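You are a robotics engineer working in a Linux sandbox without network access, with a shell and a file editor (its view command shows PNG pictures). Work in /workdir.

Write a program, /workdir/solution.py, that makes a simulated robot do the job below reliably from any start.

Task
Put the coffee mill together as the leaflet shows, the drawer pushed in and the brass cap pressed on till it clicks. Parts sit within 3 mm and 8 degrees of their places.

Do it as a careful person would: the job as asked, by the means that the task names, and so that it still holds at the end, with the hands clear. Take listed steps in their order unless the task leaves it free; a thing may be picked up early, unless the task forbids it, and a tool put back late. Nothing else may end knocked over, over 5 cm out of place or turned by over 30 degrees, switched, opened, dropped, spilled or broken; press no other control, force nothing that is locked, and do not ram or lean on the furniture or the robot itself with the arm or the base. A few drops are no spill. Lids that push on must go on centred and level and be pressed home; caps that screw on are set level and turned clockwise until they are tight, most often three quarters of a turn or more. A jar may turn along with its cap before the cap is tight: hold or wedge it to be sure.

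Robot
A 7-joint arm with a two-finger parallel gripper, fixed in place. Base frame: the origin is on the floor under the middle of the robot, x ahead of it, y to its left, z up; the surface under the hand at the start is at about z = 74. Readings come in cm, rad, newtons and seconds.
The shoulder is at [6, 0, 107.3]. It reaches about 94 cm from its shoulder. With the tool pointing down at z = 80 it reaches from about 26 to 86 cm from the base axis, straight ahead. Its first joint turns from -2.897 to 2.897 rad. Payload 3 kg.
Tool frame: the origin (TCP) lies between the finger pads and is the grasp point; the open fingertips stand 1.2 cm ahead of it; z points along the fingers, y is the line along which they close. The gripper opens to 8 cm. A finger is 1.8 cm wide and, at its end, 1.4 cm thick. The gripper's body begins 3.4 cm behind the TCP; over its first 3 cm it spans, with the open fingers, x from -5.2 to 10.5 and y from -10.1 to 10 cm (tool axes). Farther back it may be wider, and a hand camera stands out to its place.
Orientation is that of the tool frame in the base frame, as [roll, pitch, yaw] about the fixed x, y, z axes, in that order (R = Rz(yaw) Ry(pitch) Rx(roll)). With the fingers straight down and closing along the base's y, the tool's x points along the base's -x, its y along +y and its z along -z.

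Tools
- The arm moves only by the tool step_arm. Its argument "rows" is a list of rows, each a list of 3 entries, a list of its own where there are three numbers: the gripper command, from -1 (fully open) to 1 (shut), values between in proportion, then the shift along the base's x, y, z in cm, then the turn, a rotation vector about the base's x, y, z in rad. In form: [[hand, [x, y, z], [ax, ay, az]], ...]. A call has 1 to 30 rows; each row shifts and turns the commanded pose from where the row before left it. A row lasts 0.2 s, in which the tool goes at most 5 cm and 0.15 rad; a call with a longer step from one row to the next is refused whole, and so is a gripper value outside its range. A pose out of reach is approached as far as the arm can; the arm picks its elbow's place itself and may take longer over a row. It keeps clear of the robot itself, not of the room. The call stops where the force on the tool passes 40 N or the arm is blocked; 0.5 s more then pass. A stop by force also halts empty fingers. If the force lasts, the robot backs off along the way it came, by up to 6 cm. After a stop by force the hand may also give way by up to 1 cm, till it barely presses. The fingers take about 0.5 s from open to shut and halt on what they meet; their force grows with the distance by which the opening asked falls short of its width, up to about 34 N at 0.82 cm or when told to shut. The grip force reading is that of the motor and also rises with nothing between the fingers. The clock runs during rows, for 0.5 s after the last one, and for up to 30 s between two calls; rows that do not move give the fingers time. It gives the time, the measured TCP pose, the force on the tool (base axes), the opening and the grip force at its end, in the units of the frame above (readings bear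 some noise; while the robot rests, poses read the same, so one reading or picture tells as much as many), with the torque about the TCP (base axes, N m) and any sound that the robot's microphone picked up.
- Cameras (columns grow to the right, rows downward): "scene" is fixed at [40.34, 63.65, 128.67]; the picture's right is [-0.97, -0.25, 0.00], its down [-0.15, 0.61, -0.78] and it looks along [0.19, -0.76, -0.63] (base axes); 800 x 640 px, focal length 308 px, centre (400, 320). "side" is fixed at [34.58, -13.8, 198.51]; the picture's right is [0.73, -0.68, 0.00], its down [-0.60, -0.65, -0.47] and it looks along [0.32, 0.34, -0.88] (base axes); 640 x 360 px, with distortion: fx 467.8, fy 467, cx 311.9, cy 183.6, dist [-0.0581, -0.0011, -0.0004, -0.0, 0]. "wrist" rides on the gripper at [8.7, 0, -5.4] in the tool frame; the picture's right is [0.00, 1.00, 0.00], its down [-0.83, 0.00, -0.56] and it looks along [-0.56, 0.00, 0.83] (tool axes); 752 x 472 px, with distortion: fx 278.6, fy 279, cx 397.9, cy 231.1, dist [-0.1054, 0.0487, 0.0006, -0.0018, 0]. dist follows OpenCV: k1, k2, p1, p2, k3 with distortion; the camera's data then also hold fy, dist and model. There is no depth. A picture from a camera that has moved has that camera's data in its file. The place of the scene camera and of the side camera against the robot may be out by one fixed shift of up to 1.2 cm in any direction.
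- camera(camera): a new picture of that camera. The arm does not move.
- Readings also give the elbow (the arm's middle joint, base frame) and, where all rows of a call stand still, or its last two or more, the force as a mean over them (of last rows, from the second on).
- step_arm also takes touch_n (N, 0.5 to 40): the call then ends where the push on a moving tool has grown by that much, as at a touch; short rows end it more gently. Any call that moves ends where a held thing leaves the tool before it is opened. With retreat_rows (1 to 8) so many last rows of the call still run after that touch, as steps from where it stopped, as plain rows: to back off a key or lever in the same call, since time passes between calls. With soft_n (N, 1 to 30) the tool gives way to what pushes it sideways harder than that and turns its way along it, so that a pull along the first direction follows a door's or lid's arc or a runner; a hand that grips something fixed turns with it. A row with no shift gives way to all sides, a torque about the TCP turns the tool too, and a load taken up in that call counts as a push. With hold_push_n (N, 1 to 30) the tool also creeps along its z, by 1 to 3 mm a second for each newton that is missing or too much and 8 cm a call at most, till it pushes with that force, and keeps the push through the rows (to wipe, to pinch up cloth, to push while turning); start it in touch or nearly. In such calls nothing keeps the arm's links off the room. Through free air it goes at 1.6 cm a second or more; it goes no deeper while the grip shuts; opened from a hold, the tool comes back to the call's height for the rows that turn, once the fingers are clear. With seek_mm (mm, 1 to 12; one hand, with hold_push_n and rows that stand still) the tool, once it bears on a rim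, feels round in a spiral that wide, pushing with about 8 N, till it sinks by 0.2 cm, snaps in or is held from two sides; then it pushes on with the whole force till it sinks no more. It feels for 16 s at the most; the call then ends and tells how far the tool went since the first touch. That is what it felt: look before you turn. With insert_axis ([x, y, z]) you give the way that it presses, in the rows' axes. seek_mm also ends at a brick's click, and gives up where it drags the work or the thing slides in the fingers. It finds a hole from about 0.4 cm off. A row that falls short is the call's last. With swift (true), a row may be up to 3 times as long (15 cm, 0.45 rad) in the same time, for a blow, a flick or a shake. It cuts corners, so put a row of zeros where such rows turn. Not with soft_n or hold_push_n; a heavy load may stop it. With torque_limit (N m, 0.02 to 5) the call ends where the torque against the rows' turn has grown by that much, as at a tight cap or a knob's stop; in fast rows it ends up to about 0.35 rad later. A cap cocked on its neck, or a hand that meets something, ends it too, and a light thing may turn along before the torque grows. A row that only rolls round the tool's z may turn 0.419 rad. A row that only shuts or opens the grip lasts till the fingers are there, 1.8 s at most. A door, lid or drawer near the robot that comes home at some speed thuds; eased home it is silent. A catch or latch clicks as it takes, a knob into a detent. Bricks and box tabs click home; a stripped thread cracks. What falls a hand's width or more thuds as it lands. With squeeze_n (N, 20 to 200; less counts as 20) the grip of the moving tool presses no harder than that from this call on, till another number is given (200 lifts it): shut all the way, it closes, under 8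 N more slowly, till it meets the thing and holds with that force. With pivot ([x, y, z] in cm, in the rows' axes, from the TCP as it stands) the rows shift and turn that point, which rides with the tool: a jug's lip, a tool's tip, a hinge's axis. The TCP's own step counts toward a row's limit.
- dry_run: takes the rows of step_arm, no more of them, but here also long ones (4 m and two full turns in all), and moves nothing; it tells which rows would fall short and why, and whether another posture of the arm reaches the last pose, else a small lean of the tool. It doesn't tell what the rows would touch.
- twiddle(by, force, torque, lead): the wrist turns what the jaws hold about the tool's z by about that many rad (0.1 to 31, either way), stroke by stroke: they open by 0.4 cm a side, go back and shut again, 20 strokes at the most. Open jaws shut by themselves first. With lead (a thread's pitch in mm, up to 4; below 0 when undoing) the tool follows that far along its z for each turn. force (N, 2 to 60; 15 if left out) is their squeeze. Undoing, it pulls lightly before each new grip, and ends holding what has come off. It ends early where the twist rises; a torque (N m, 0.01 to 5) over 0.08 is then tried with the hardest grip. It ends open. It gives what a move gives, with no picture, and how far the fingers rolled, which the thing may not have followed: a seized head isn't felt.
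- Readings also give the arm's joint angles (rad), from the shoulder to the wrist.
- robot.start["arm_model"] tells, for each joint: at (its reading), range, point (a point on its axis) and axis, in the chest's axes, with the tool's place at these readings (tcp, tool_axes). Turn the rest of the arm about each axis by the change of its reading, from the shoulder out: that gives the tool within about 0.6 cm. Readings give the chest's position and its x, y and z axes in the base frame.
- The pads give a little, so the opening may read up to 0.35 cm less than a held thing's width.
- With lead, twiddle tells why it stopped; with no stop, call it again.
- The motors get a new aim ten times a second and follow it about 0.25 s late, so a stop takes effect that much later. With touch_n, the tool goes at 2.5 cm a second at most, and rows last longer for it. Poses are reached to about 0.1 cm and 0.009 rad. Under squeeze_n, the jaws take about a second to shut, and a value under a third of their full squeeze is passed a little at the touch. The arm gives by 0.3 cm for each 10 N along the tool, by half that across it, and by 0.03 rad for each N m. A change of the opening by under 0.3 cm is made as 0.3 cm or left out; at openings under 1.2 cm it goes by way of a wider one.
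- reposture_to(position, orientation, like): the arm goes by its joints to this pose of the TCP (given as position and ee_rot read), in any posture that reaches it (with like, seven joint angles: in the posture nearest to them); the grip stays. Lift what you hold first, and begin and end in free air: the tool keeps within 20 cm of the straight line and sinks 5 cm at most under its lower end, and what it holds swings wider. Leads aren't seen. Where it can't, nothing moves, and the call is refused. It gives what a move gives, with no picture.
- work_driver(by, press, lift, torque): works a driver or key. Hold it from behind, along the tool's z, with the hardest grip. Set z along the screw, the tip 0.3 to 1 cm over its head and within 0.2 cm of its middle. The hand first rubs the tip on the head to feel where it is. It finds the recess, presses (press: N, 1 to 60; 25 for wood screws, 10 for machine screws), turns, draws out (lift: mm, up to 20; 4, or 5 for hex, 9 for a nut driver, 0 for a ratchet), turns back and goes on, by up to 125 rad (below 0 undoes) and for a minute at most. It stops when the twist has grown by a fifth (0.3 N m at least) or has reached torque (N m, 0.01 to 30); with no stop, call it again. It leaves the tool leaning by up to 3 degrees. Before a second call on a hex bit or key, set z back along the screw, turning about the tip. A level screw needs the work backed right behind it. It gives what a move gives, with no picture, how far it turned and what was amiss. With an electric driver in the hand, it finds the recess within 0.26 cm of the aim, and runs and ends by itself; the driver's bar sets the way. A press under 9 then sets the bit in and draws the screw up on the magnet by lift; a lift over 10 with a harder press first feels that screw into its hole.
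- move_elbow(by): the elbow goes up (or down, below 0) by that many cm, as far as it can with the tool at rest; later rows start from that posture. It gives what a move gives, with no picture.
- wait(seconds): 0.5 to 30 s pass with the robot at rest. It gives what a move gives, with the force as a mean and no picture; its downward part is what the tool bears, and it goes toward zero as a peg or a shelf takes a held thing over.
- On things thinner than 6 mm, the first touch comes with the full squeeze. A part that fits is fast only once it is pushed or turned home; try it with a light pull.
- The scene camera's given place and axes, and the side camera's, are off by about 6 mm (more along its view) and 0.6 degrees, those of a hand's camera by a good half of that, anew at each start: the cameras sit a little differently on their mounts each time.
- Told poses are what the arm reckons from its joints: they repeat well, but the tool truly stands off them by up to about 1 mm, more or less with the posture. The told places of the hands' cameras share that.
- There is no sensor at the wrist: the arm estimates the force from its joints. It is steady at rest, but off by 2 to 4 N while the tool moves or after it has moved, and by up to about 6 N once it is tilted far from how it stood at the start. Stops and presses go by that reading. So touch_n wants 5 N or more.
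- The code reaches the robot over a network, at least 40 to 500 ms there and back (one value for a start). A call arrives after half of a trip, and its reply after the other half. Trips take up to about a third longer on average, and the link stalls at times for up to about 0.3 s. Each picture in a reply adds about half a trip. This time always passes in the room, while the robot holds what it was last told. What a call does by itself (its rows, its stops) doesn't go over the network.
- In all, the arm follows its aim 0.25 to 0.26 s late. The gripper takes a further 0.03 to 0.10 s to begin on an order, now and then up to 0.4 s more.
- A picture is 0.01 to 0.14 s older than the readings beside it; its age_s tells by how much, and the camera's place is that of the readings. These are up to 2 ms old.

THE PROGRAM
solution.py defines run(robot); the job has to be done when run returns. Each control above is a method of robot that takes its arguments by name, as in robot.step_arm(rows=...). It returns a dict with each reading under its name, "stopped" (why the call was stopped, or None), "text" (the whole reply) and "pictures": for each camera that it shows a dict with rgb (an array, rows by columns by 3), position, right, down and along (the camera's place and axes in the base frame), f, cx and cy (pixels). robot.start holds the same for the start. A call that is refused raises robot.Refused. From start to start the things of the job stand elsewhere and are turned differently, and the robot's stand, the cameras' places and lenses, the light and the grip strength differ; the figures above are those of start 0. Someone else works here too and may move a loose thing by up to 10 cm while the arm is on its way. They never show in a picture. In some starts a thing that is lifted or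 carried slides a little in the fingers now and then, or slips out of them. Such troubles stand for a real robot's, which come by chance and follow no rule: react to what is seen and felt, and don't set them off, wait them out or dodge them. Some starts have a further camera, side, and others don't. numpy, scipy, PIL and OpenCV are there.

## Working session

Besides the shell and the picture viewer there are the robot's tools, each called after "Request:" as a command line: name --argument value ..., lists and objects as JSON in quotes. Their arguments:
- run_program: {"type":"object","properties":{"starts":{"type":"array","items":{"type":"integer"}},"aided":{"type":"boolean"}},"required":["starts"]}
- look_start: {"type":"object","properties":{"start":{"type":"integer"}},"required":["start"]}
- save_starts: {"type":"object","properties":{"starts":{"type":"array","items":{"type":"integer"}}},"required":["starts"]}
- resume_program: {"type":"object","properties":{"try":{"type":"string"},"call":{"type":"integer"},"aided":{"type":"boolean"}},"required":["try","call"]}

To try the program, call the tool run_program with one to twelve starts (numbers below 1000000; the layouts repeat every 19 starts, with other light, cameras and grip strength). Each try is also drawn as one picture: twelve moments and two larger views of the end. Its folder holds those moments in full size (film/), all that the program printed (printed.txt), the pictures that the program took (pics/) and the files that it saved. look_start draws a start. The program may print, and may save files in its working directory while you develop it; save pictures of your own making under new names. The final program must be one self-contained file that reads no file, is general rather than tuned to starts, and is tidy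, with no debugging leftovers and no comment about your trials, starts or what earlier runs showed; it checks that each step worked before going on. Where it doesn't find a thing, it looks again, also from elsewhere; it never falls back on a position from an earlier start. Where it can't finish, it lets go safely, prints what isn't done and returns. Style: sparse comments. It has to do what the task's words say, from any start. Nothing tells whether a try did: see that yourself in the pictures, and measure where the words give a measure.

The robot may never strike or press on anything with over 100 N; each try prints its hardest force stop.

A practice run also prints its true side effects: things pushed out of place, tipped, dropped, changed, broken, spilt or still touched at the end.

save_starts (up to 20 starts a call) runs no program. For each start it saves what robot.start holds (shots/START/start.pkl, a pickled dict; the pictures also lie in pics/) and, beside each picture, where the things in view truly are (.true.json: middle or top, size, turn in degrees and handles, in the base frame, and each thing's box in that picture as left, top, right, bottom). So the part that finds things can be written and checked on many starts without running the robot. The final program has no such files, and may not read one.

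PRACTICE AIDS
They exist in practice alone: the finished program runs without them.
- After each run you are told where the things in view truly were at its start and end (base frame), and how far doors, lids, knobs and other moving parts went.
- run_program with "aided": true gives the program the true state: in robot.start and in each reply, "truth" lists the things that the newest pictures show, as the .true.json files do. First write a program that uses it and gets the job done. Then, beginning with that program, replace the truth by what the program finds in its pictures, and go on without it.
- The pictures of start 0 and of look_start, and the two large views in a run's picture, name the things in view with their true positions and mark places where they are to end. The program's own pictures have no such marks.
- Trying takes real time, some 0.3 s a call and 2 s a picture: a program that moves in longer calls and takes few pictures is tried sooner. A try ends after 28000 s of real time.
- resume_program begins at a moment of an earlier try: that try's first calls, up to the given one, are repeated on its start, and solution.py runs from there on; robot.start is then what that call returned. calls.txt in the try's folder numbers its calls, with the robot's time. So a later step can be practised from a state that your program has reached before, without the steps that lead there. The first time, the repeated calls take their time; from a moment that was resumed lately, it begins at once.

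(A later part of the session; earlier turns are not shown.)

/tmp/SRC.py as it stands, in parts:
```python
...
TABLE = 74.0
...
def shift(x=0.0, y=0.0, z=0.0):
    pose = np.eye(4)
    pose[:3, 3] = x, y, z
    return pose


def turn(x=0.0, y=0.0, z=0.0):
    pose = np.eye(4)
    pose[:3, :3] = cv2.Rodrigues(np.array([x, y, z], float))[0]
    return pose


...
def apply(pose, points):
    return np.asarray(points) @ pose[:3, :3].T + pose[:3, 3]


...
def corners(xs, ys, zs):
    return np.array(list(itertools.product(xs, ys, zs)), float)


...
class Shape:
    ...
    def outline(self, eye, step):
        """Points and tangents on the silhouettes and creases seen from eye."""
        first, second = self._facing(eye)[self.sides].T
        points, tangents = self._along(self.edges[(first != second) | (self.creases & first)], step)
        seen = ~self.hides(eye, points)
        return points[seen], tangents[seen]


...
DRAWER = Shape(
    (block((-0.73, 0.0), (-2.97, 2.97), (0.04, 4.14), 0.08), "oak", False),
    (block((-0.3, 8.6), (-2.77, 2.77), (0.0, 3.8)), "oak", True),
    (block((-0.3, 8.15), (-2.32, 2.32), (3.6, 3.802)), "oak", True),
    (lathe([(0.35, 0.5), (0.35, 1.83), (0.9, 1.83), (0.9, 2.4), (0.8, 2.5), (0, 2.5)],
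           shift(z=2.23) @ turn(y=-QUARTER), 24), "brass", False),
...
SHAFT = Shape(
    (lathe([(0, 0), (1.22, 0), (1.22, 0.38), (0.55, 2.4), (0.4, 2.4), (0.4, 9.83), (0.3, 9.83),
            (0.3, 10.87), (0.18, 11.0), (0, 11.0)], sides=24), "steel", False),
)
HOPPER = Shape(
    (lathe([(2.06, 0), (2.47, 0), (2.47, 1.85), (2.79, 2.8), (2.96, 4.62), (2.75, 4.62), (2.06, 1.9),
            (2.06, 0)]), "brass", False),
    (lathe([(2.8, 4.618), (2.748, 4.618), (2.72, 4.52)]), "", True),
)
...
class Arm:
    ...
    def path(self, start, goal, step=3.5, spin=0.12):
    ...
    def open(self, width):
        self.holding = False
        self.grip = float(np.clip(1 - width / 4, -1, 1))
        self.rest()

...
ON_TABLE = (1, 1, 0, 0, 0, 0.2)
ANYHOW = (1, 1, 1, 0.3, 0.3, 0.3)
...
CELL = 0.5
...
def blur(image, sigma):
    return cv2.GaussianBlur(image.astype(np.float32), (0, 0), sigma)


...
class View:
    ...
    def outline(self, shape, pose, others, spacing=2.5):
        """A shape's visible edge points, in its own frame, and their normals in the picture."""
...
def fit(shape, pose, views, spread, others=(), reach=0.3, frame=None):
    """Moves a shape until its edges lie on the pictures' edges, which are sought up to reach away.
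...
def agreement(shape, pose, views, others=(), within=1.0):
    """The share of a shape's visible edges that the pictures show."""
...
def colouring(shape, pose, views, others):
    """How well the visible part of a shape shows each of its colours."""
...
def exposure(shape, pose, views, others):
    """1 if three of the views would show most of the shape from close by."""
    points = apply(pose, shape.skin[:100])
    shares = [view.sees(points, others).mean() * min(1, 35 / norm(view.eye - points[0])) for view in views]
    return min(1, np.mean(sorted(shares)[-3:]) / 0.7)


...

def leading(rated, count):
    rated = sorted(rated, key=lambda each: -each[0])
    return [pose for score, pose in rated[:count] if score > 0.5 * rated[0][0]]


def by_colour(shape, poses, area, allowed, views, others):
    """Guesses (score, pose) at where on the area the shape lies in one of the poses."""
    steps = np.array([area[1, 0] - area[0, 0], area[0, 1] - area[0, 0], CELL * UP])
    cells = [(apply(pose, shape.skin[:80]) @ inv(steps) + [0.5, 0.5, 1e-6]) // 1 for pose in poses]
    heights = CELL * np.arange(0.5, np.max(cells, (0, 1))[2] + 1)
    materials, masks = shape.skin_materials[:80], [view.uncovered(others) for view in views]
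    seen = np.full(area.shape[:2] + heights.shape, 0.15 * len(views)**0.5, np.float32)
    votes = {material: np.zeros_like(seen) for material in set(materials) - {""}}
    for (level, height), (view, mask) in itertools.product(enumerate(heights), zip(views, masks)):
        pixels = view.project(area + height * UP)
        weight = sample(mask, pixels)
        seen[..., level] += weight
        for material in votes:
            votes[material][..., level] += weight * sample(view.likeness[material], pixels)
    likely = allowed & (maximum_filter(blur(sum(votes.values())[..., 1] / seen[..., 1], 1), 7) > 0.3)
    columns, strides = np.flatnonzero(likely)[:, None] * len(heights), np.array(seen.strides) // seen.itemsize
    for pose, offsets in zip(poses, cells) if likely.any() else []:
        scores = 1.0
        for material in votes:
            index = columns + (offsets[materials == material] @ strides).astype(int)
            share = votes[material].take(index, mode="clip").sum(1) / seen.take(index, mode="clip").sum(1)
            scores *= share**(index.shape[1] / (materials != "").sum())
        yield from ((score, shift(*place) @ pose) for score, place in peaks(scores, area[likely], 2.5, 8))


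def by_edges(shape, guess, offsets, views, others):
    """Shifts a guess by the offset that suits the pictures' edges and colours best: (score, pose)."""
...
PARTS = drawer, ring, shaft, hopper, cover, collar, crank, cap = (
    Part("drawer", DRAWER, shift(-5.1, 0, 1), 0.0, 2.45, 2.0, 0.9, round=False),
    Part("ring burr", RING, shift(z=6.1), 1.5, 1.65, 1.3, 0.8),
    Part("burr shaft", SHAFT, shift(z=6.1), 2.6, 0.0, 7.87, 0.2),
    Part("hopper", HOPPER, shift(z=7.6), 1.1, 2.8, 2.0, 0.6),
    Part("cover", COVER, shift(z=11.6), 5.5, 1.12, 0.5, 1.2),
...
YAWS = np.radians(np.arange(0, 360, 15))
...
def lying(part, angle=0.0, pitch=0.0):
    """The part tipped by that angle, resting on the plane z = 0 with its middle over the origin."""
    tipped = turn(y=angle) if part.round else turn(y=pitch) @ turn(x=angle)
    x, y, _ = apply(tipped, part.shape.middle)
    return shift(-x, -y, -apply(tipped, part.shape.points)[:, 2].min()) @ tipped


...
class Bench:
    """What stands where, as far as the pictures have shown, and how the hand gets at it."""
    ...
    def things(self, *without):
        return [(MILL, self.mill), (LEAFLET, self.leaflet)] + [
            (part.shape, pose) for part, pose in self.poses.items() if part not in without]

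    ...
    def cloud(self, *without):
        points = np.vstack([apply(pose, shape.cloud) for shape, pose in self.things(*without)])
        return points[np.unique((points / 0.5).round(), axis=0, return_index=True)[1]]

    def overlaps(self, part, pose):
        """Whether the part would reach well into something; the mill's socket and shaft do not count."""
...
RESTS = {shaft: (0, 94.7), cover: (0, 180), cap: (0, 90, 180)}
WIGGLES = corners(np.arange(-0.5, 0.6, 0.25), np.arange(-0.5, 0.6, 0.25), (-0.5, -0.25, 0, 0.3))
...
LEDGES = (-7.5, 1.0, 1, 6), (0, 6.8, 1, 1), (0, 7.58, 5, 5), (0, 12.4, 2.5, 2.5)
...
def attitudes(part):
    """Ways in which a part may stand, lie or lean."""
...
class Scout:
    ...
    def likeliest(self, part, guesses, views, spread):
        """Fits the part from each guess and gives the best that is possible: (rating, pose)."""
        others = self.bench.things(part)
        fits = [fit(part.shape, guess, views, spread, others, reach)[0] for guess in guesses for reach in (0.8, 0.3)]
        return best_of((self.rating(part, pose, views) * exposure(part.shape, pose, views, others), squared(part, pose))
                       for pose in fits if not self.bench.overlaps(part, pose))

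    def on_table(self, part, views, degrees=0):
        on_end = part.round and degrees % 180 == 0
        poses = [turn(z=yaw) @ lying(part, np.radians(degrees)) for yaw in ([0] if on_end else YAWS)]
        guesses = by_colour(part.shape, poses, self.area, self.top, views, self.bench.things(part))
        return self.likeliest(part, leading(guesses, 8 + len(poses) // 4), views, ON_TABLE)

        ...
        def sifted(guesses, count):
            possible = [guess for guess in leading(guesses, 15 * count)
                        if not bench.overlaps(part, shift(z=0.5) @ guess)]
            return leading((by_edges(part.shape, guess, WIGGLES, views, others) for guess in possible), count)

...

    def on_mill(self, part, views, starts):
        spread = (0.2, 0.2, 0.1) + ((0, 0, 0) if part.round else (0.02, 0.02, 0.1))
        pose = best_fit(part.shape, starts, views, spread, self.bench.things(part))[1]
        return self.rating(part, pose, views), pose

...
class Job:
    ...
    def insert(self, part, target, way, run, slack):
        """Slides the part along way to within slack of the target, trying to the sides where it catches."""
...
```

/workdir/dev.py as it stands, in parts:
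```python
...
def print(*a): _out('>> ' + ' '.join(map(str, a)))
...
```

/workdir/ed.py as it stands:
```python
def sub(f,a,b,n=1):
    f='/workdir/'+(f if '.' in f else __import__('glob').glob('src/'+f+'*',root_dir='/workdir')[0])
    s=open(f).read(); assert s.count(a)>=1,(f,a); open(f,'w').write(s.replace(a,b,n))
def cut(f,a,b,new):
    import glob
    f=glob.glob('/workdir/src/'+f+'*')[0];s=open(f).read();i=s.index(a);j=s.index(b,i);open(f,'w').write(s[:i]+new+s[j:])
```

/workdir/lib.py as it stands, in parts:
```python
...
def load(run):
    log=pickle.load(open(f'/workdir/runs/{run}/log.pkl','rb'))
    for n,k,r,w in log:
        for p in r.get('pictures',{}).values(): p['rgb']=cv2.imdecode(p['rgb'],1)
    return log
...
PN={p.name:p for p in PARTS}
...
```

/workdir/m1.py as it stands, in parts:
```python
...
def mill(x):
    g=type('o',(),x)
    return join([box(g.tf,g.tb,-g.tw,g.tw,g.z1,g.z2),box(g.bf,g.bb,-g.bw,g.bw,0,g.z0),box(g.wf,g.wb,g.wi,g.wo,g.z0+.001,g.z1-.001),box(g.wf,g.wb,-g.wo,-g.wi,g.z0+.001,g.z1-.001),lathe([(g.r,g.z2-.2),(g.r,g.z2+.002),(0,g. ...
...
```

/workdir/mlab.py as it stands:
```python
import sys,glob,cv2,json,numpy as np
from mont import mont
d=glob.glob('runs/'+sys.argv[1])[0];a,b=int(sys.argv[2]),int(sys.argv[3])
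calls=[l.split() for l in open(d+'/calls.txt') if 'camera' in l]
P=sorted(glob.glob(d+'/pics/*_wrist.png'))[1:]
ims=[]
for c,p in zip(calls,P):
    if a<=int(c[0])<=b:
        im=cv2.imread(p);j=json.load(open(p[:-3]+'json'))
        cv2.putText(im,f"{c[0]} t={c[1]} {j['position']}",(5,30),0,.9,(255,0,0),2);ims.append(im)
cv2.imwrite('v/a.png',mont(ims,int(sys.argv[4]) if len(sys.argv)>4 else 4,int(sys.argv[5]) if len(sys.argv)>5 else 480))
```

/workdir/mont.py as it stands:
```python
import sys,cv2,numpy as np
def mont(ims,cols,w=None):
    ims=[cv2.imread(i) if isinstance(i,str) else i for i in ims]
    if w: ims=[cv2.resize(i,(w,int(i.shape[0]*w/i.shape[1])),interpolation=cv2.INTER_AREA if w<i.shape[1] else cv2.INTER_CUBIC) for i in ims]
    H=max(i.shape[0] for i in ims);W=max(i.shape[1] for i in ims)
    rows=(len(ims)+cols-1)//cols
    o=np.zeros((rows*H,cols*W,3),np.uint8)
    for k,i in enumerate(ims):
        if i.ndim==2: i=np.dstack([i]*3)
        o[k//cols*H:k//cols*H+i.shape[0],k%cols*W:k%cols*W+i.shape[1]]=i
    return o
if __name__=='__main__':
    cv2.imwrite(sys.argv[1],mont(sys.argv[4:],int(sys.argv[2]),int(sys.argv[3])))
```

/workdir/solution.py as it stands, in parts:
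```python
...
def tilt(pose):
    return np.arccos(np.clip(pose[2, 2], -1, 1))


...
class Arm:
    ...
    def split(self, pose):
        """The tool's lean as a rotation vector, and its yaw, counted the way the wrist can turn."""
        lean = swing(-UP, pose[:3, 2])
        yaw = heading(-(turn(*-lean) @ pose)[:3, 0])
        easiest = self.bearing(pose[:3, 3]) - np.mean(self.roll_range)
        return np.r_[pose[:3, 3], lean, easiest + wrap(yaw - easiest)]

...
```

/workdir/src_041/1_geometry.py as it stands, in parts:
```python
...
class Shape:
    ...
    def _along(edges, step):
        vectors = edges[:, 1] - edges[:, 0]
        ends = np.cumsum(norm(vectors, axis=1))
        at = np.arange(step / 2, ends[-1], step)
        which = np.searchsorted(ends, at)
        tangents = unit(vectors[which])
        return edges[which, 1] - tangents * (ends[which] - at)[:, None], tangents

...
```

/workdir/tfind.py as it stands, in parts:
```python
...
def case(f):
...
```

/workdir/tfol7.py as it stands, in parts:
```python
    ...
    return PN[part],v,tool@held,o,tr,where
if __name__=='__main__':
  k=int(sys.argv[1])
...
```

```bash
cd /workdir && python - <<'E'
from ed import sub,cut
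cut('5','    def on_table(self, part, views, degrees=0):','    def on_mill(self','''    def sifted(self, part, guesses, offsets, views, count):
        """Of the better guesses, those whose edges show best, each shifted by one of the offsets."""
        bench = self.bench
        possible = [guess for guess in leading(guesses, 15 * count, 0.25)
                    if not bench.overlaps(part, shift(z=0.5) @ guess)]
        return leading((by_edges(part.shape, guess, offsets, views, bench.things(part)) for guess in possible), count)

    def on_table(self, part, views, degrees=0):
        on_end = part.round and degrees % 180 == 0
        poses = [turn(z=yaw) @ lying(part, np.radians(degrees)) for yaw in ([0] if on_end else YAWS)]
        guesses = list(by_colour(part.shape, poses, self.area, self.top, views, self.bench.things(part)))
        chosen = leading(guesses, 8 + len(poses) // 4) + self.sifted(part, guesses, WIGGLES * [1, 1, 0], views, 3)
        return self.likeliest(part, chosen, views, ON_TABLE)

    def fallen(self, part, views):
        bench, poses = self.bench, attitudes(part)
        guesses = by_colour(part.shape, poses, self.area, self.top, views, bench.things(part))
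        chosen = self.sifted(part, guesses, WIGGLES, views, 12)
        for x, z, depth, width in LEDGES:
            middle = shift(*apply(bench.mill, [x, 0, z]))
            ledge = corners(np.arange(-depth, depth + 0.1, CELL), np.arange(-width, width + 0.1, CELL), [0])
            offsets = ledge @ bench.mill[:3, :3].T
            guesses = (by_edges(part.shape, middle @ pose, offsets, views, []) for pose in poses)
            chosen += self.sifted(part, guesses, WIGGLES, views, 3)
        return self.likeliest(part, chosen, views, ANYHOW)

''')
sub('3','''def leading(rated, count):
    rated = sorted(rated, key=lambda each: -each[0])
    return [pose for score, pose in rated[:count] if score > 0.5 * rated[0][0]]''','''def leading(rated, count, share=0.5):
    rated = sorted(rated, key=lambda each: -each[0])
    return [pose for score, pose in rated[:count] if score > share * rated[0][0]]''')
sub('3','''    likely = allowed & (maximum_filter(blur(sum(votes.values())[..., 1] / seen[..., 1], 1), 7) > 0.3)
''','''    least, count = (0.3, 8) if len(poses) > 1 else (0.0, 45)
    likely = allowed & (maximum_filter(blur(sum(votes.values())[..., 1] / seen[..., 1], 1), 7) > least)
''')
sub('3','area[likely], 2.5, 8))','area[likely], 2.5, count))')
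E
cat > t24.py <<'E'
"""all candidates of the shaft's finds"""
from tfind import *
import lib
os.makedirs('v/c2',exist_ok=True)
F=[f for f in sorted(glob.glob('v/finds/*'),reverse=True) if pickle.load(open(f,'rb'))[0]=='burr shaft']
for f in F[int(sys.argv[1])::2]:
    o=f'v/c2/{f[8:]}'
    if os.path.exists(o): continue
    sc,part,V,tr=case(f);C=[];kind=['']
    def rating(part,T,views):
        ot=sc.bench.things(part);sight=part.shape,T,views,ot
        a,c,x=agreement(*sight),colouring(*sight),exposure(*sight);P=apply(T,part.shape.points)
        boost=P[:,2].min()>TABLE+.7 and norm((T-sc.bench.mill)[:2,3])<14
        C.append(dict(k=kind[0],T=T,a=a,c=c,x=x,boost=boost,e=norm((P.min(0)+P.max(0))/2-tr[-1]['centre']) if tr else -1));return a*c
    sc.rating=rating;t=time.time()
    kind[0]='up';sc.on_table(part,V,0);kind[0]='ly';sc.on_table(part,V,94.7);t1=time.time();kind[0]='fa';sc.fallen(part,V)
    if len(sc.bench.fitted)==2: kind[0]='mi';sc.on_mill(part,V,[sc.bench.mill@part.seat])
    pickle.dump(C,open(o,'wb'));print(f[8:-4],len(V),'%.0f+%.0f'%(t1-t,time.time()-t1),flush=True)
E
export OMP_NUM_THREADS=1 OPENBLAS_NUM_THREADS=1; (python t24.py 0 > /tmp/a0.txt 2>&1 &  python t24.py 1 > /tmp/a1.txt 2>&1; wait); head -5 /tmp/a0.txt; wc -l /tmp/a?.txt
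```

```text
Still running in the background as job /tmp/bash_jobs.1000/60d838ef1230 (pid 5262).
```

```bash
cd /workdir && sed -n 20,349p runs/041_start2012/calls.txt | awk '{d=$2-p;p=$2; if($4=="camera") printf "C%s\n",$1; else printf "%.1f%s ", d,($4=="step_arm"?"":"m")}' | tr '\n' '|'; echo; echo; sed -n 190,386p runs/041_start2014/calls.txt | awk '{d=$2-p;p=$2; if($4=="camera") printf "C%s\n",$1; else printf "%.1f%s ", d,($4=="step_arm"?"":"m")}' | tr '\n' '|'; python mlab.py 041_start2012 23 140 6 310
```

```text
37.9 2.4 C22|28.4 3.1 1.4 C26|3.9 1.4 C29|3.9 1.4 C32|9.8 1.4 C35|3.2 2.6 1.3 C39|3.3 2.7 1.3 C43|14.0 3.2 3.0 3.2 1.6m 1.8 C50|4.8 C52|1.5 2.3 1.6 2.9 2.3 2.0 C59|1.9 3.3 1.4 2.0 4.1 3.1 1.6 C67|4.5 C69|1.6 1.1 1.2 2.4 1.6 1.8 1.9 C77|2.1 3.2 1.6 1.8 2.7 2.4 1.6 C85|4.7 C87|1.5 1.2 1.2 1.7 1.6 2.4 2.4 2.1 1.4 C97|3.5 1.1 1.2 7.1 2.5 C103|2.8 1.6 2.3 1.7 2.8 2.8 6.7 1.6 3.6 1.8 C114|2.9 2.6 1.4 C118|4.0 2.8 1.5 C122|4.5 C124|1.4 1.3 1.2 2.4 1.6 2.6 2.4 1.7 1.4 C134|2.5 1.2 1.2 4.6 C139|2.7 1.8 2.2 1.6 C144|2.9 2.6 1.3 C148|3.8 2.4 1.8 C152|4.7 C154|1.5 1.1 1.2 7.2 1.7 3.5 1.3 1.4 C163|2.5 1.2 6.5 C167|2.6 1.8 1.6 1.4 1.8 C173|3.0 2.6 1.3 C177|5.7 1.6 C180|4.7 C182|1.5 1.2 1.2 2.3 1.5 2.9 2.6 6.0 1.3 C192|2.8 1.1 1.1 3.8 C197|3.0 1.8 3.1 1.4 C202|2.9 2.7 1.3 C206|4.9 2.7 1.8 C210|4.8 C212|1.4 1.3 1.1 2.4 1.5 3.0 2.3 2.6 1.3 C222|2.5 1.2 1.2 6.9 5.1 C228|2.8 1.8 2.8 1.7 C233|3.0 2.5 1.5 C237|4.2 2.3 1.6 C241|4.8 C243|1.5 1.2 1.1 2.4 1.6 3.0 2.6 1.8 1.3 C253|2.4 1.1 1.2 7.0 1.8 C259|2.5 1.9 1.8 1.6 C264|2.9 2.7 1.3 C268|3.9 2.8 1.7 C272|4.5 C274|1.5 1.2 1.1 2.4 1.6 4.3 3.3 1.9 1.4 C284|2.7 1.2 1.2 5.5 C289|4.3 3.9 2.0 1.6 1.7 1.8 1.7 C297|3.0 2.6 1.4 C301|4.5 2.4 1.5 C305|4.7 C307|1.4 1.1 1.3 2.2 1.5 2.9 2.4 1.4 1.4 C317|2.4 1.2 1.1 3.7 C322|2.8 1.8 1.6 1.3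 1.5 C328|3.0 2.6 1.3 C332|2.2 2.2 1.5 1.2 1.1 3.6 1.5 1.9 1.6 1.4 C343|3.0 2.6 1.3 C347|1.8 2.1 

511.2 C191|24.5 2.6 1.4 C195|4.5 C197|1.2 1.0 1.0 2.4 1.4 3.5 1.8 C205|2.0 3.5 1.4 1.6 4.0 2.4 1.4 C213|4.5 C215|1.3 2.4 1.4 1.9 1.4 C221|1.7 3.6 1.4 1.6 5.8 1.4 C228|4.5 C230|1.3 1.0 1.0 2.7 1.4 2.6 1.2 3.5 3.2 1.6 C241|3.5 1.2 C244|3.7 1.2 C247|32.3 1.2 C250|2.9 2.4 1.2 C254|2.9 2.4 1.2 C258|32.3 2.8 1.4 C262|4.6 C264|1.3 1.0 1.0 2.2 1.4 3.2 2.8 1.8 1.2 C274|3.2 1.0 1.0 6.8 2.4 C280|2.4 1.4 2.0 1.6 3.0 3.0 2.9 2.4 6.7 1.2 3.5 1.5 C293|2.8 2.4 1.2 C297|6.6 1.4 C300|4.3 C302|1.2 1.0 1.0 2.3 1.4 3.3 1.4 1.2 C311|2.4 1.0 1.0 4.2 C316|2.6 1.6 2.0 1.4 C321|2.8 2.4 1.2 C325|3.4 2.0 3.4 1.2 C330|3.7 1.2 C333|3.5 1.2 C336|12.6 1.2 C339|2.9 2.4 1.2 C343|2.9 2.4 1.2 C347|14.5 2.6 1.2 C351|3.3 1.2 C354|2.5 2.2 1.2 C358|2.5 2.2 1.2 C362|3.3 1.2 C365|2.9 2.6 1.2 C369|3.9 3.4 1.2 C373|24.3 1.2 C376|3.0 2.3 1.2 C380|2.9 2.4 1.2 C384|14.6 2.4 
```

View /workdir/v/a.png

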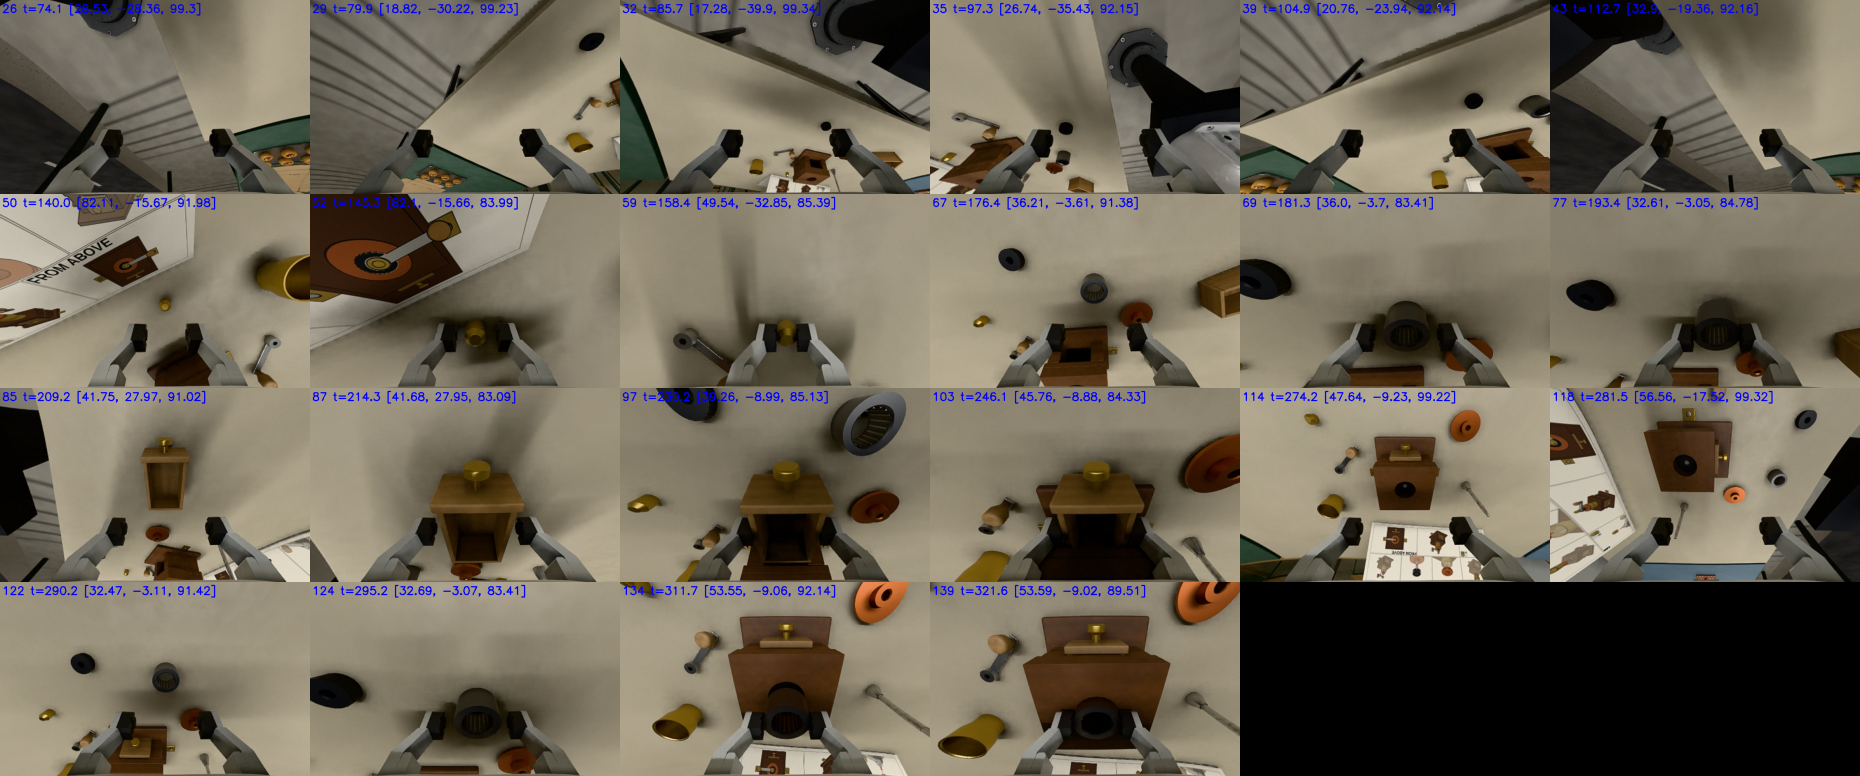

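```bash
cd /workdir && cat > probe.py <<'E'
def run(robot):
    print([l for l in robot.start["text"].split("\n") if l.startswith(("position", "ee_rot", "stop", "contact", "opening", "heard"))])
E
cp probe.py solution.py
```

```text
(no output)
```

Request:
resume_program --try "041_start2012" --call 110

```text
start 2012: the program ran to its end; ended at 267 s after 0 calls; force stops 1, the hardest at 40 N; side effects: mill drawer is still touched; picture: runs/042_start2012/film.png
truly, at the start (base frame, cm): mill drawer middle [45.4, 19.8, 76.0], turned -156.0 degrees; ring burr middle [44.0, -4.4, 75.3], turned 66.0 degrees; burr shaft middle [65.4, 7.7, 79.5], turned -89.0 degrees; brass hopper middle [71.4, -29.9, 76.3], turned -42.0 degrees; copper cover middle [50.7, 3.0, 75.0], turned 93.0 degrees; black collar middle [38.5, -16.1, 74.6], turned -141.0 degrees; crank middle [58.1, -22.5, 75.5], turned 134.0 degrees; brass cap middle [77.1, -12.6, 74.9], turned -128.0 degrees
truly, at the end (base frame, cm): mill drawer middle [59.5, -9.0, 77.1], turned -90.0 degrees; ring burr middle [40.6, -3.0, 75.3], turned 71.0 degrees; burr shaft middle [65.4, 7.7, 79.5], turned -89.0 degrees; brass hopper middle [71.4, -29.9, 76.3], turned -42.0 degrees; copper cover middle [50.7, 3.0, 75.0], turned 93.0 degrees; black collar middle [38.5, -16.1, 74.6], turned -141.0 degrees; crank middle [58.1, -22.5, 75.5], turned 134.0 degrees; brass cap middle [49.4, -27.1, 74.9], turned 174.0 degrees; leaflet middle [93.2, -0.5, 87.3], turned -97.0 degrees
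['position: [52.78, -8.95, 77.18]', 'ee_rot: [3.138, 0.244, 3.14]', 'contact_force: [0.5, 1.8, -1.4]', 'opening: 0.48', 'stops so far: 1, the hardest at 40 N', "stopped in row 28: the force on the tool changed by as much as was asked; the commanded pose now lies on the row's line, as far along as the tool got"]
```

Request:
resume_program --try "041_start2014" --call 143

```text
start 2014: the program ran to its end; ended at 390 s after 0 calls; force stops 1, the hardest at 46 N; side effects: mill shaft is still touched; picture: runs/043_start2014/film.png
truly, at the start (base frame, cm): mill drawer middle [40.7, 29.1, 76.0], turned 161.0 degrees; ring burr middle [66.8, 40.9, 75.3], turned 75.0 degrees; burr shaft middle [62.8, 45.8, 79.5], turned -38.0 degrees; brass hopper middle [85.6, 27.4, 76.3], turned -67.0 degrees; copper cover middle [61.4, 13.3, 75.0], turned 5.0 degrees; black collar middle [75.8, 19.6, 74.6], turned 61.0 degrees; crank middle [85.8, 1.8, 75.5], turned -67.0 degrees; brass cap middle [52.2, 19.9, 74.9], turned -28.0 degrees
truly, at the end (base frame, cm): mill drawer middle [40.7, 29.1, 76.0], turned 161.0 degrees; ring burr middle [66.8, 40.9, 75.3], turned 75.0 degrees; burr shaft middle [62.7, 45.8, 79.5], turned -37.0 degrees; brass hopper middle [85.6, 27.4, 76.3], turned -67.0 degrees; copper cover middle [61.4, 13.3, 75.0], turned 5.0 degrees; black collar middle [75.8, 19.6, 74.6], turned 61.0 degrees; crank middle [85.8, 1.8, 75.5], turned -67.0 degrees; brass cap middle [52.2, 19.9, 74.9], turned -28.0 degrees; leaflet middle [75.8, 57.6, 87.3], turned -34.0 degrees
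['position: [66.17, 42.23, 86.12]', 'ee_rot: [3.113, -0.117, -2.417]', 'contact_force: [0.3, -0.7, 1.6]', 'opening: 8.0', 'stops so far: 1, the hardest at 46 N']
```

Request:
resume_program --try "041_start2012" --call 109

```text
start 2012: the program ran to its end; ended at 260 s after 0 calls; force stops 1, the hardest at 40 N; side effects: none; picture: runs/044_start2012/film.png
truly, at the start (base frame, cm): mill drawer middle [45.4, 19.8, 76.0], turned -156.0 degrees; ring burr middle [44.0, -4.4, 75.3], turned 66.0 degrees; burr shaft middle [65.4, 7.7, 79.5], turned -89.0 degrees; brass hopper middle [71.4, -29.9, 76.3], turned -42.0 degrees; copper cover middle [50.7, 3.0, 75.0], turned 93.0 degrees; black collar middle [38.5, -16.1, 74.6], turned -141.0 degrees; crank middle [58.1, -22.5, 75.5], turned 134.0 degrees; brass cap middle [77.1, -12.6, 74.9], turned -128.0 degrees
truly, at the end (base frame, cm): mill drawer middle [54.8, -9.0, 77.0], turned -90.0 degrees; ring burr middle [40.6, -3.0, 75.3], turned 71.0 degrees; burr shaft middle [65.4, 7.7, 79.5], turned -89.0 degrees; brass hopper middle [71.4, -29.9, 76.3], turned -42.0 degrees; copper cover middle [50.7, 3.0, 75.0], turned 93.0 degrees; black collar middle [38.5, -16.1, 74.6], turned -141.0 degrees; crank middle [58.1, -22.5, 75.5], turned 134.0 degrees; brass cap middle [49.4, -27.1, 74.9], turned 174.0 degrees
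['position: [46.65, -9.0, 77.27]', 'ee_rot: [3.14, 0.251, 3.141]', 'contact_force: [0.7, 2.7, 0.3]', 'opening: 0.48', 'stops so far: 1, the hardest at 40 N']
```

```bash
cd /workdir && cp solution_041.py solution.py; head -3 /tmp/a0.txt; cat > t25.py <<'E'
from lib import *
def old(c): return (min(.6,6*c['c']) if c['boost'] else c['c'])*c['a']
def sc(f,c): return f(c)*(c['x'] if c['k']!='mi' else 1)*(.85 if c['k']=='fa' else 1)
def fm(c): return '%s t%3.0f a%.2f c%.2f x%.2f%s'%(c['k'],np.degrees(tilt(c['T'])),c['a'],c['c'],c['x'],'B' if c['boost'] else ' ') if c else '-'
def good(c): return 0<=c['e']<.9
if __name__=='__main__':
  for f in sorted(glob.glob('v/c2/*')):
    C=pickle.load(open(f,'rb'))
    if C[0]['e']<0: continue
    g=max([c for c in C if good(c)],key=lambda c:c['a']*c['x'],default=None)
    b=max([c for c in C if c['e']>2.5],key=lambda c:c['a']**2*min(.6,3*c['c'])*c['x'],default=None)
    print(f[5:-4].replace('_start','_'),fm(g),'|',fm(b))
E
python t25.py
```

```text
Traceback (most recent call last):
  File "/workdir/t24.py", line 16, in <module>
    kind[0]='up';sc.on_table(part,V,0);kind[0]='ly';sc.on_table(part,V,94.7);t1=time.time();kind[0]='fa';sc.fallen(part,V)
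023_0_0158 fa t  1 a0.69 c0.23 x0.76B | ly t 95 a0.63 c0.49 x1.00 
023_0_0184 mi t  0 a0.70 c0.43 x0.07B | up t  0 a0.66 c0.62 x0.46 
023_8_0182 mi t  0 a0.69 c0.20 x0.76B | fa t118 a0.55 c0.44 x1.00 
023_8_0219 mi t  0 a0.83 c0.40 x0.76B | up t  0 a0.49 c0.40 x0.73 
023_8_0239 fa t  1 a0.61 c0.20 x0.83B | fa t 76 a0.61 c0.55 x0.87 
025_12_0190 ly t 95 a0.62 c0.63 x1.00  | fa t 86 a0.58 c0.60 x1.00 
025_4_0195 fa t 76 a0.53 c0.48 x1.00  | fa t105 a0.40 c0.54 x1.00 
025_4_0231 fa t 72 a0.73 c0.65 x1.00  | fa t109 a0.67 c0.61 x0.74 
025_4_0251 fa t 72 a0.68 c0.43 x1.00  | fa t 17 a0.45 c0.35 x0.92 
025_4_0287 fa t 73 a0.73 c0.65 x1.00  | up t  0 a0.38 c0.48 x1.00 
027_11_0127 fa t 92 a0.68 c0.86 x1.00  | ly t 95 a0.52 c0.60 x1.00 
027_11_0180 fa t 87 a0.67 c0.56 x1.00  | fa t100 a0.52 c0.70 x0.97 
027_11_0216 fa t 85 a0.74 c0.57 x1.00  | fa t 90 a0.43 c0.45 x1.00 
027_11_0236 fa t 85 a0.70 c0.58 x1.00  | fa t112 a0.63 c0.65 x0.75 
027_11_0272 fa t 86 a0.73 c0.55 x1.00  | fa t 83 a0.47 c0.46 x1.00 
027_13_0124 fa t 92 a0.46 c0.73 x1.00  | fa t 72 a0.75 c0.63 x0.89 
027_13_0175 ly t 95 a0.57 c0.84 x0.59  | fa t 65 a0.75 c0.65 x0.96 
027_13_0212 ly t 95 a0.64 c0.82 x1.00  | up t  0 a0.48 c0.55 x0.82 
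027_16_0160 fa t100 a0.62 c0.58 x1.00  | fa t 99 a0.44 c0.44 x1.00 
027_16_0188 fa t 96 a0.64 c0.53 x1.00  | ly t 95 a0.38 c0.43 x1.00 
027_16_0239 fa t  0 a0.86 c0.57 x1.00  | fa t111 a0.41 c0.52 x0.95B
027_2_0125 fa t 95 a0.67 c0.64 x1.00  | ly t 95 a0.50 c0.37 x1.00 
027_2_0162 fa t 95 a0.64 c0.73 x1.00  | fa t169 a0.46 c0.64 x1.00 
027_5_0161 fa t 95 a0.60 c0.68 x1.00  | ly t 95 a0.45 c0.52 x1.00 
027_5_0192 fa t 93 a0.58 c0.74 x1.00  | fa t 62 a0.52 c0.55 x0.88B
027_5_0233 fa t  0 a0.81 c0.64 x1.00  | fa t 77 a0.53 c0.52 x0.83B
027_7_0146 fa t 95 a0.77 c0.55 x1.00  | ly t 95 a0.60 c0.51 x0.43 
027_7_0188 fa t  0 a0.85 c0.55 x1.00  | fa t 52 a0.72 c0.62 x0.40B
027_7_0218 ly t 95 a0.66 c0.61 x1.00  | fa t104 a0.52 c0.45 x1.00 
027_7_0260 fa t 95 a0.56 c0.61 x1.00  | fa t 65 a0.62 c0.53 x0.42 
027_7_0310 ly t 95 a0.66 c0.68 x1.00  | fa t123 a0.48 c0.53 x1.00 
027_7_0348 fa t 92 a0.64 c0.58 x1.00  | fa t 95 a0.54 c0.48 x1.00 
027_7_0368 fa t104 a0.59 c0.61 x0.90  | fa t 44 a0.50 c0.45 x0.95 
027_7_0405 fa t 95 a0.65 c0.61 x1.00  | fa t 96 a0.50 c0.45 x1.00 
040_1011_0298 fa t  0 a0.88 c0.54 x1.00  | fa t109 a0.70 c0.54 x0.88 
040_1013_0269 ly t 95 a0.58 c0.74 x0.72  | fa t 20 a0.64 c0.66 x0.54 
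040_1013_0312 up t  0 a0.85 c0.61 x1.00  | fa t 58 a0.59 c0.59 x0.94 
040_1015_0212 fa t103 a0.52 c0.62 x1.00  | fa t 95 a0.53 c0.24 x0.76B
040_1015_0245 fa t 95 a0.57 c0.78 x1.00  | fa t 57 a0.52 c0.64 x1.00 
040_1016_0252 ly t 95 a0.62 c0.66 x1.00  | fa t 46 a0.46 c0.51 x1.00 
040_1018_0270 fa t 95 a0.58 c0.54 x1.00  | fa t 78 a0.47 c0.54 x1.00 
040_1018_0307 fa t 96 a0.69 c0.71 x1.00  | ly t 95 a0.38 c0.50 x1.00 
040_1018_0350 fa t  0 a0.89 c0.69 x1.00  | fa t138 a0.39 c0.29 x0.48 
040_2007_0228 fa t  0 a0.83 c0.59 x1.00  | fa t 93 a0.74 c0.51 x0.76 
041_2014_0032 up t  0 a0.74 c0.22 x1.00  | fa t149 a0.46 c0.52 x1.00 
041_2014_0069 fa t  0 a0.80 c0.31 x1.00  | ly t 95 a0.35 c0.35 x0.99 
041_2014_0096 up t  0 a0.70 c0.22 x1.00  | fa t 57 a0.72 c0.23 x0.41 
041_2014_0123 up t  0 a0.76 c0.27 x1.00  | fa t 46 a0.72 c0.33 x0.43 
```

```bash
cd /workdir && tail -8 /tmp/a0.txt; tail -2 /tmp/a1.txt; cp probe.py solution.py
```

```text
  File "SRC", line 1315, in sifted
  File "SRC", line 663, in leading
  File "SRC", line 1334, in <genexpr>
  File "SRC", line 697, in by_edges
  File "SRC", line 534, in outline
  File "SRC", line 173, in outline
  File "SRC", line 152, in _along
IndexError: index -1 is out of bounds for axis 0 with size 0
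023_start0_0184 3 2+7
023_start0_0158 3 3+10
```

Request:
resume_program --try "041_start2012" --call 61

```text
start 2012: the program ran to its end; ended at 164 s after 0 calls; force stops 0; side effects: mill cap is still touched; picture: runs/045_start2012/film.png
truly, at the start (base frame, cm): mill drawer middle [45.4, 19.8, 76.0], turned -156.0 degrees; ring burr middle [44.0, -4.4, 75.3], turned 66.0 degrees; burr shaft middle [65.4, 7.7, 79.5], turned -89.0 degrees; brass hopper middle [71.4, -29.9, 76.3], turned -42.0 degrees; copper cover middle [50.7, 3.0, 75.0], turned 93.0 degrees; black collar middle [38.5, -16.1, 74.6], turned -141.0 degrees; crank middle [58.1, -22.5, 75.5], turned 134.0 degrees; brass cap middle [77.1, -12.6, 74.9], turned -128.0 degrees
truly, at the end (base frame, cm): mill drawer middle [45.4, 19.8, 76.0], turned -156.0 degrees; ring burr middle [44.0, -4.4, 75.3], turned 66.0 degrees; burr shaft middle [65.4, 7.7, 79.5], turned -89.0 degrees; brass hopper middle [71.4, -29.9, 76.3], turned -42.0 degrees; copper cover middle [50.7, 3.0, 75.0], turned 93.0 degrees; black collar middle [38.5, -16.1, 74.6], turned -141.0 degrees; crank middle [58.1, -22.5, 75.5], turned 134.0 degrees; brass cap middle [49.4, -27.0, 74.9], turned 174.0 degrees
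['position: [49.38, -26.99, 75.72]', 'ee_rot: [3.136, -0.403, -1.567]', 'contact_force: [0.0, 3.0, 2.2]', 'opening: 1.72', "stopped in row 12: the force on the tool changed by as much as was asked; the commanded pose now lies on the row's line, as far along as the tool got"]
```

Request:
resume_program --try "041_start2012" --call 102

```text
start 2012: the program ran to its end; ended at 246 s after 0 calls; force stops 1, the hardest at 40 N; side effects: mill drawer is still touched; picture: runs/046_start2012/film.png
truly, at the start (base frame, cm): mill drawer middle [45.4, 19.8, 76.0], turned -156.0 degrees; ring burr middle [44.0, -4.4, 75.3], turned 66.0 degrees; burr shaft middle [65.4, 7.7, 79.5], turned -89.0 degrees; brass hopper middle [71.4, -29.9, 76.3], turned -42.0 degrees; copper cover middle [50.7, 3.0, 75.0], turned 93.0 degrees; black collar middle [38.5, -16.1, 74.6], turned -141.0 degrees; crank middle [58.1, -22.5, 75.5], turned 134.0 degrees; brass cap middle [77.1, -12.6, 74.9], turned -128.0 degrees
truly, at the end (base frame, cm): mill drawer middle [54.8, -8.9, 77.3], turned -90.0 degrees; ring burr middle [40.6, -3.0, 75.3], turned 71.0 degrees; burr shaft middle [65.4, 7.7, 79.5], turned -89.0 degrees; brass hopper middle [71.4, -29.9, 76.3], turned -42.0 degrees; copper cover middle [50.7, 3.0, 75.0], turned 93.0 degrees; black collar middle [38.5, -16.1, 74.6], turned -141.0 degrees; crank middle [58.1, -22.5, 75.5], turned 134.0 degrees; brass cap middle [49.4, -27.1, 74.9], turned 174.0 degrees; leaflet middle [93.2, -0.5, 87.3], turned -97.0 degrees
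['position: [54.42, -8.88, 79.04]', 'ee_rot: [-3.137, 0.0, 3.134]', 'contact_force: [1.3, 3.3, -1.6]', 'opening: 5.53', 'stops so far: 1, the hardest at 40 N']
```

Request:
resume_program --try "041_start2012" --call 91

```text
start 2012: the program ran to its end; ended at 220 s after 0 calls; force stops 1, the hardest at 40 N; side effects: mill drawer is still touched; picture: runs/047_start2012/film.png
truly, at the start (base frame, cm): mill drawer middle [45.4, 19.8, 76.0], turned -156.0 degrees; ring burr middle [44.0, -4.4, 75.3], turned 66.0 degrees; burr shaft middle [65.4, 7.7, 79.5], turned -89.0 degrees; brass hopper middle [71.4, -29.9, 76.3], turned -42.0 degrees; copper cover middle [50.7, 3.0, 75.0], turned 93.0 degrees; black collar middle [38.5, -16.1, 74.6], turned -141.0 degrees; crank middle [58.1, -22.5, 75.5], turned 134.0 degrees; brass cap middle [77.1, -12.6, 74.9], turned -128.0 degrees
truly, at the end (base frame, cm): mill drawer middle [45.5, 19.9, 76.1], turned -156.0 degrees; ring burr middle [40.6, -3.0, 75.3], turned 71.0 degrees; burr shaft middle [65.4, 7.7, 79.5], turned -89.0 degrees; brass hopper middle [71.4, -29.9, 76.3], turned -42.0 degrees; copper cover middle [50.7, 3.0, 75.0], turned 93.0 degrees; black collar middle [38.5, -16.1, 74.6], turned -141.0 degrees; crank middle [58.1, -22.5, 75.5], turned 134.0 degrees; brass cap middle [49.4, -27.1, 74.9], turned 174.0 degrees
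['position: [45.3, 20.15, 77.79]', 'ee_rot: [-3.135, 0.0, 1.984]', 'contact_force: [1.1, 2.1, -1.2]', 'opening: 5.53', 'stops so far: 1, the hardest at 40 N', 'stopped in row 4: the force on the tool passed its limit at 40 N (the readings are from after the stop); the commanded pose is now the measured one']
```

```bash
cd /workdir && cp solution_041.py solution.py; sed -n '/^DRAWER = /,/^RING/p' src/1_geometry.py
```

```text
DRAWER = Shape(
    (block((-0.73, 0.0), (-2.97, 2.97), (0.04, 4.14), 0.08), "oak", False),
    (block((-0.3, 8.6), (-2.77, 2.77), (0.0, 3.8)), "oak", True),
    (block((-0.3, 8.15), (-2.32, 2.32), (3.6, 3.802)), "oak", True),
    (lathe([(0.35, 0.5), (0.35, 1.83), (0.9, 1.83), (0.9, 2.4), (0.8, 2.5), (0, 2.5)],
           shift(z=2.23) @ turn(y=-QUARTER), 24), "brass", False),
)
RING = Shape(
```

```bash
cd /workdir && python - <<'E'
from ed import sub
sub('1','at = np.arange(step / 2, ends[-1], step)','at = np.arange(step / 2, ends.max(initial=0), step)')
sub('t24.py',"F=[f for f in sorted(glob.glob('v/finds/*'),reverse=True) if pickle.load(open(f,'rb'))[0]=='burr shaft']","F=sorted(glob.glob('v/finds/*'),reverse=True)")
sub('t24.py',"kind[0]='ly';sc.on_table(part,V,94.7);","kind[0]='ly';[sc.on_table(part,V,d) for d in RESTS.get(part,[0])[1:]];")
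sub('t24.py',"if len(sc.bench.fitted)==2:","if PARTS[len(sc.bench.fitted)] is part:")
E
python - <<'E'
import sys;sys.path.insert(0,'/workdir')
from tfind import *
sc,part,V,tr=case('v/finds/041_start2014_0032.pkl');v=V[0]
for sh in (SHAFT,DRAWER,HOPPER):
    T=shift(*v.eye-sh.middle);print([x.shape for x in v.outline(sh,T,sc.bench.things())],by_edges(sh,T,WIGGLES,[v],[])[0],agreement(sh,T,[v]),colouring(sh,T,[v],[]),exposure(sh,T,[v],[]));fit(sh,T,[v],ANYHOW)
E
export OMP_NUM_THREADS=1 OPENBLAS_NUM_THREADS=1; (python t24.py 0 > /tmp/a0.txt 2>&1 &  python t24.py 1 > /tmp/a1.txt 2>&1; wait); tail -n 2 /tmp/a?.txt; ls v/c2 | wc -l
```

```text
Still running in the background as job /tmp/bash_jobs.1000/e0e63c376729 (pid 5643).SRC:152: RuntimeWarning: divide by zero encountered in scalar divide
Traceback (most recent call last):
  File "<stdin>", line 5, in <module>
  File "SRC", line 534, in outline
  File "SRC", line 173, in outline
  File "SRC", line 152, in _along
ValueError: Maximum allowed size exceeded
```

```bash
cd /workdir && python - <<'E'
from tfind import *
sc,part,V,tr=case('v/finds/041_start2014_0032.pkl');v=V[0]
for sh in (SHAFT,DRAWER,HOPPER):
    T=shift(*v.eye-sh.middle+.1);print([x.shape for x in v.outline(sh,T,sc.bench.things())],by_edges(sh,T,WIGGLES,[v],[])[0],agreement(sh,T,[v]),colouring(sh,T,[v],[]),exposure(sh,T,[v],[]));fit(sh,T,[v],ANYHOW)
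E
ls v/c2 | wc -l; tail -n 2 /tmp/a?.txt
cat > t26.py <<'E'
"""adds the support margin to the candidates"""
from lib import *
os.makedirs('v/c3',exist_ok=True)
for f in sorted(glob.glob('v/c2/*')):
    o=f.replace('c2','c3')
    if os.path.exists(o): continue
    C=pickle.load(open(f,'rb'));name,st,pics,tr=pickle.load(open(f.replace('c2','finds'),'rb'));part=PN[name]
    b=Bench(None,st['mill'],st['leaflet'],np.zeros((0,3)));b.poses={PN[k]:T for k,T in st['poses'].items()}
    tree=KDTree(b.cloud(part))
    for c in C:
        P=apply(c['T'],part.shape.cloud);t=(P[:,2]<TABLE+.6)|(tree.query(P,distance_upper_bound=1)[0]<.7)
        c['s']=((P[t]-apply(c['T'],part.shape.middle))[:,:2]@[np.cos(YAWS),np.sin(YAWS)]).max(0,initial=-9).min()
    pickle.dump((name,len(pics),len(tr),C),open(o,'wb'))
E
cat > t27.py <<'E'
from t25 import *
import collections
D=[(f[5:-4].replace('_start','_'),)+pickle.load(open(f,'rb')) for f in sorted(glob.glob('v/c3/*'))]
def col(c): return min(.6,6*c['c']) if c['boost'] else c['c']
def root(c): return (.6*col(c))**.5*c['a']
def sup(f,t): return lambda c:f(c)*(c['s']>-t or c['k']=='mi')
R={'old':old,'old+s1':sup(old,1),'old+s2':sup(old,2),'root':root,'root+s1':sup(root,1),'root+s2':sup(root,2),'root+s3':sup(root,3)}
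for n,f in R.items():
    K=collections.Counter()
    for name,part,nv,nt,C in D:
        if not C: continue
        b=max(C,key=lambda c:sc(f,c));s=sc(f,b);lv='S' if s>.3 else 'L' if s>.2 else 'D' if s>.1 else '-'
        k='unseen' if b['e']<0 else 'right' if b['e']<1.2 else 'wrong';K[k+lv]+=1
        if n in sys.argv and (k=='wrong' and s>.2 or k=='unseen' and s>.25 or k=='right' and s<.2 or k=='wrong' and any(map(good,C))):
            g=max([c for c in C if good(c)],key=lambda c:sc(root,c),default=None)
            print('   ',name,part[:7],nv,nt,'%.2f e%.1f s%.1f'%(s,b['e'],b['s']),fm(b),'|',fm(g),'s%.1f'%g['s'] if g else '')
    print(n,dict(sorted(K.items())))
E
python t26.py; python t27.py
```

```text
[(4936, 3), (4936, 2)] 0.11587068310558948 0.06577615867233354 0.03207628074487407 0.6285714285714287
[(0, 3), (0, 2)] 0.0 0.0 0.04926231761808643 0.1285714285714286
[(4510, 3), (4510, 2)] 0.10824376903833899 0.15260243632336656 0.006823123324401942 0.27142857142857146
215
==> /tmp/a0.txt <==
040_start1011_0215 3 1+10
040_start1011_0143 3 4+20

==> /tmp/a1.txt <==
032_start1015_0495 3 2+7
032_start1015_0363 3 1+11
old {'rightD': 2, 'rightL': 7, 'rightS': 201, 'wrongD': 2, 'wrongS': 3}
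old+s1 {'rightD': 3, 'rightL': 8, 'rightS': 201, 'wrongD': 1, 'wrongS': 2}
old+s2 {'rightD': 3, 'rightL': 8, 'rightS': 201, 'wrongD': 1, 'wrongS': 2}
root {'rightL': 7, 'rightS': 206, 'wrongS': 2}
root+s1 {'rightL': 7, 'rightS': 206, 'wrongS': 2}
root+s2 {'rightL': 7, 'rightS': 206, 'wrongS': 2}
root+s3 {'rightL': 7, 'rightS': 206, 'wrongS': 2}
```

```bash
cd /workdir; while pgrep -f t24.py >/dev/null; do sleep 20; done; python t26.py; python t27.py root+s2
```

```text
Still running in the background as job /tmp/bash_jobs.1000/373f22b38ec6 (pid 6195).
```

```bash
cd /workdir; kill -- -$(cat /tmp/bash_jobs.1000/373f22b38ec6/pid); ls v/c2 | wc -l; tail -n 2 /tmp/a?.txt
```

```text
445
==> /tmp/a0.txt <==
026_start18_0097 3 2+38
026_start15_0901 3 2+19

==> /tmp/a1.txt <==
026_start15_0625 3 0+6
026_start15_0595 3 0+6
```

```bash
cd /workdir; while [ ! -f /tmp/bash_jobs.1000/e0e63c376729/rc ]; do sleep 20; done; python t26.py; python t27.py root+s2 > /tmp/r.txt; cat /tmp/r.txt
```

```text
Still running in the background as job /tmp/bash_jobs.1000/4b27bc2bea59 (pid 6651).
```

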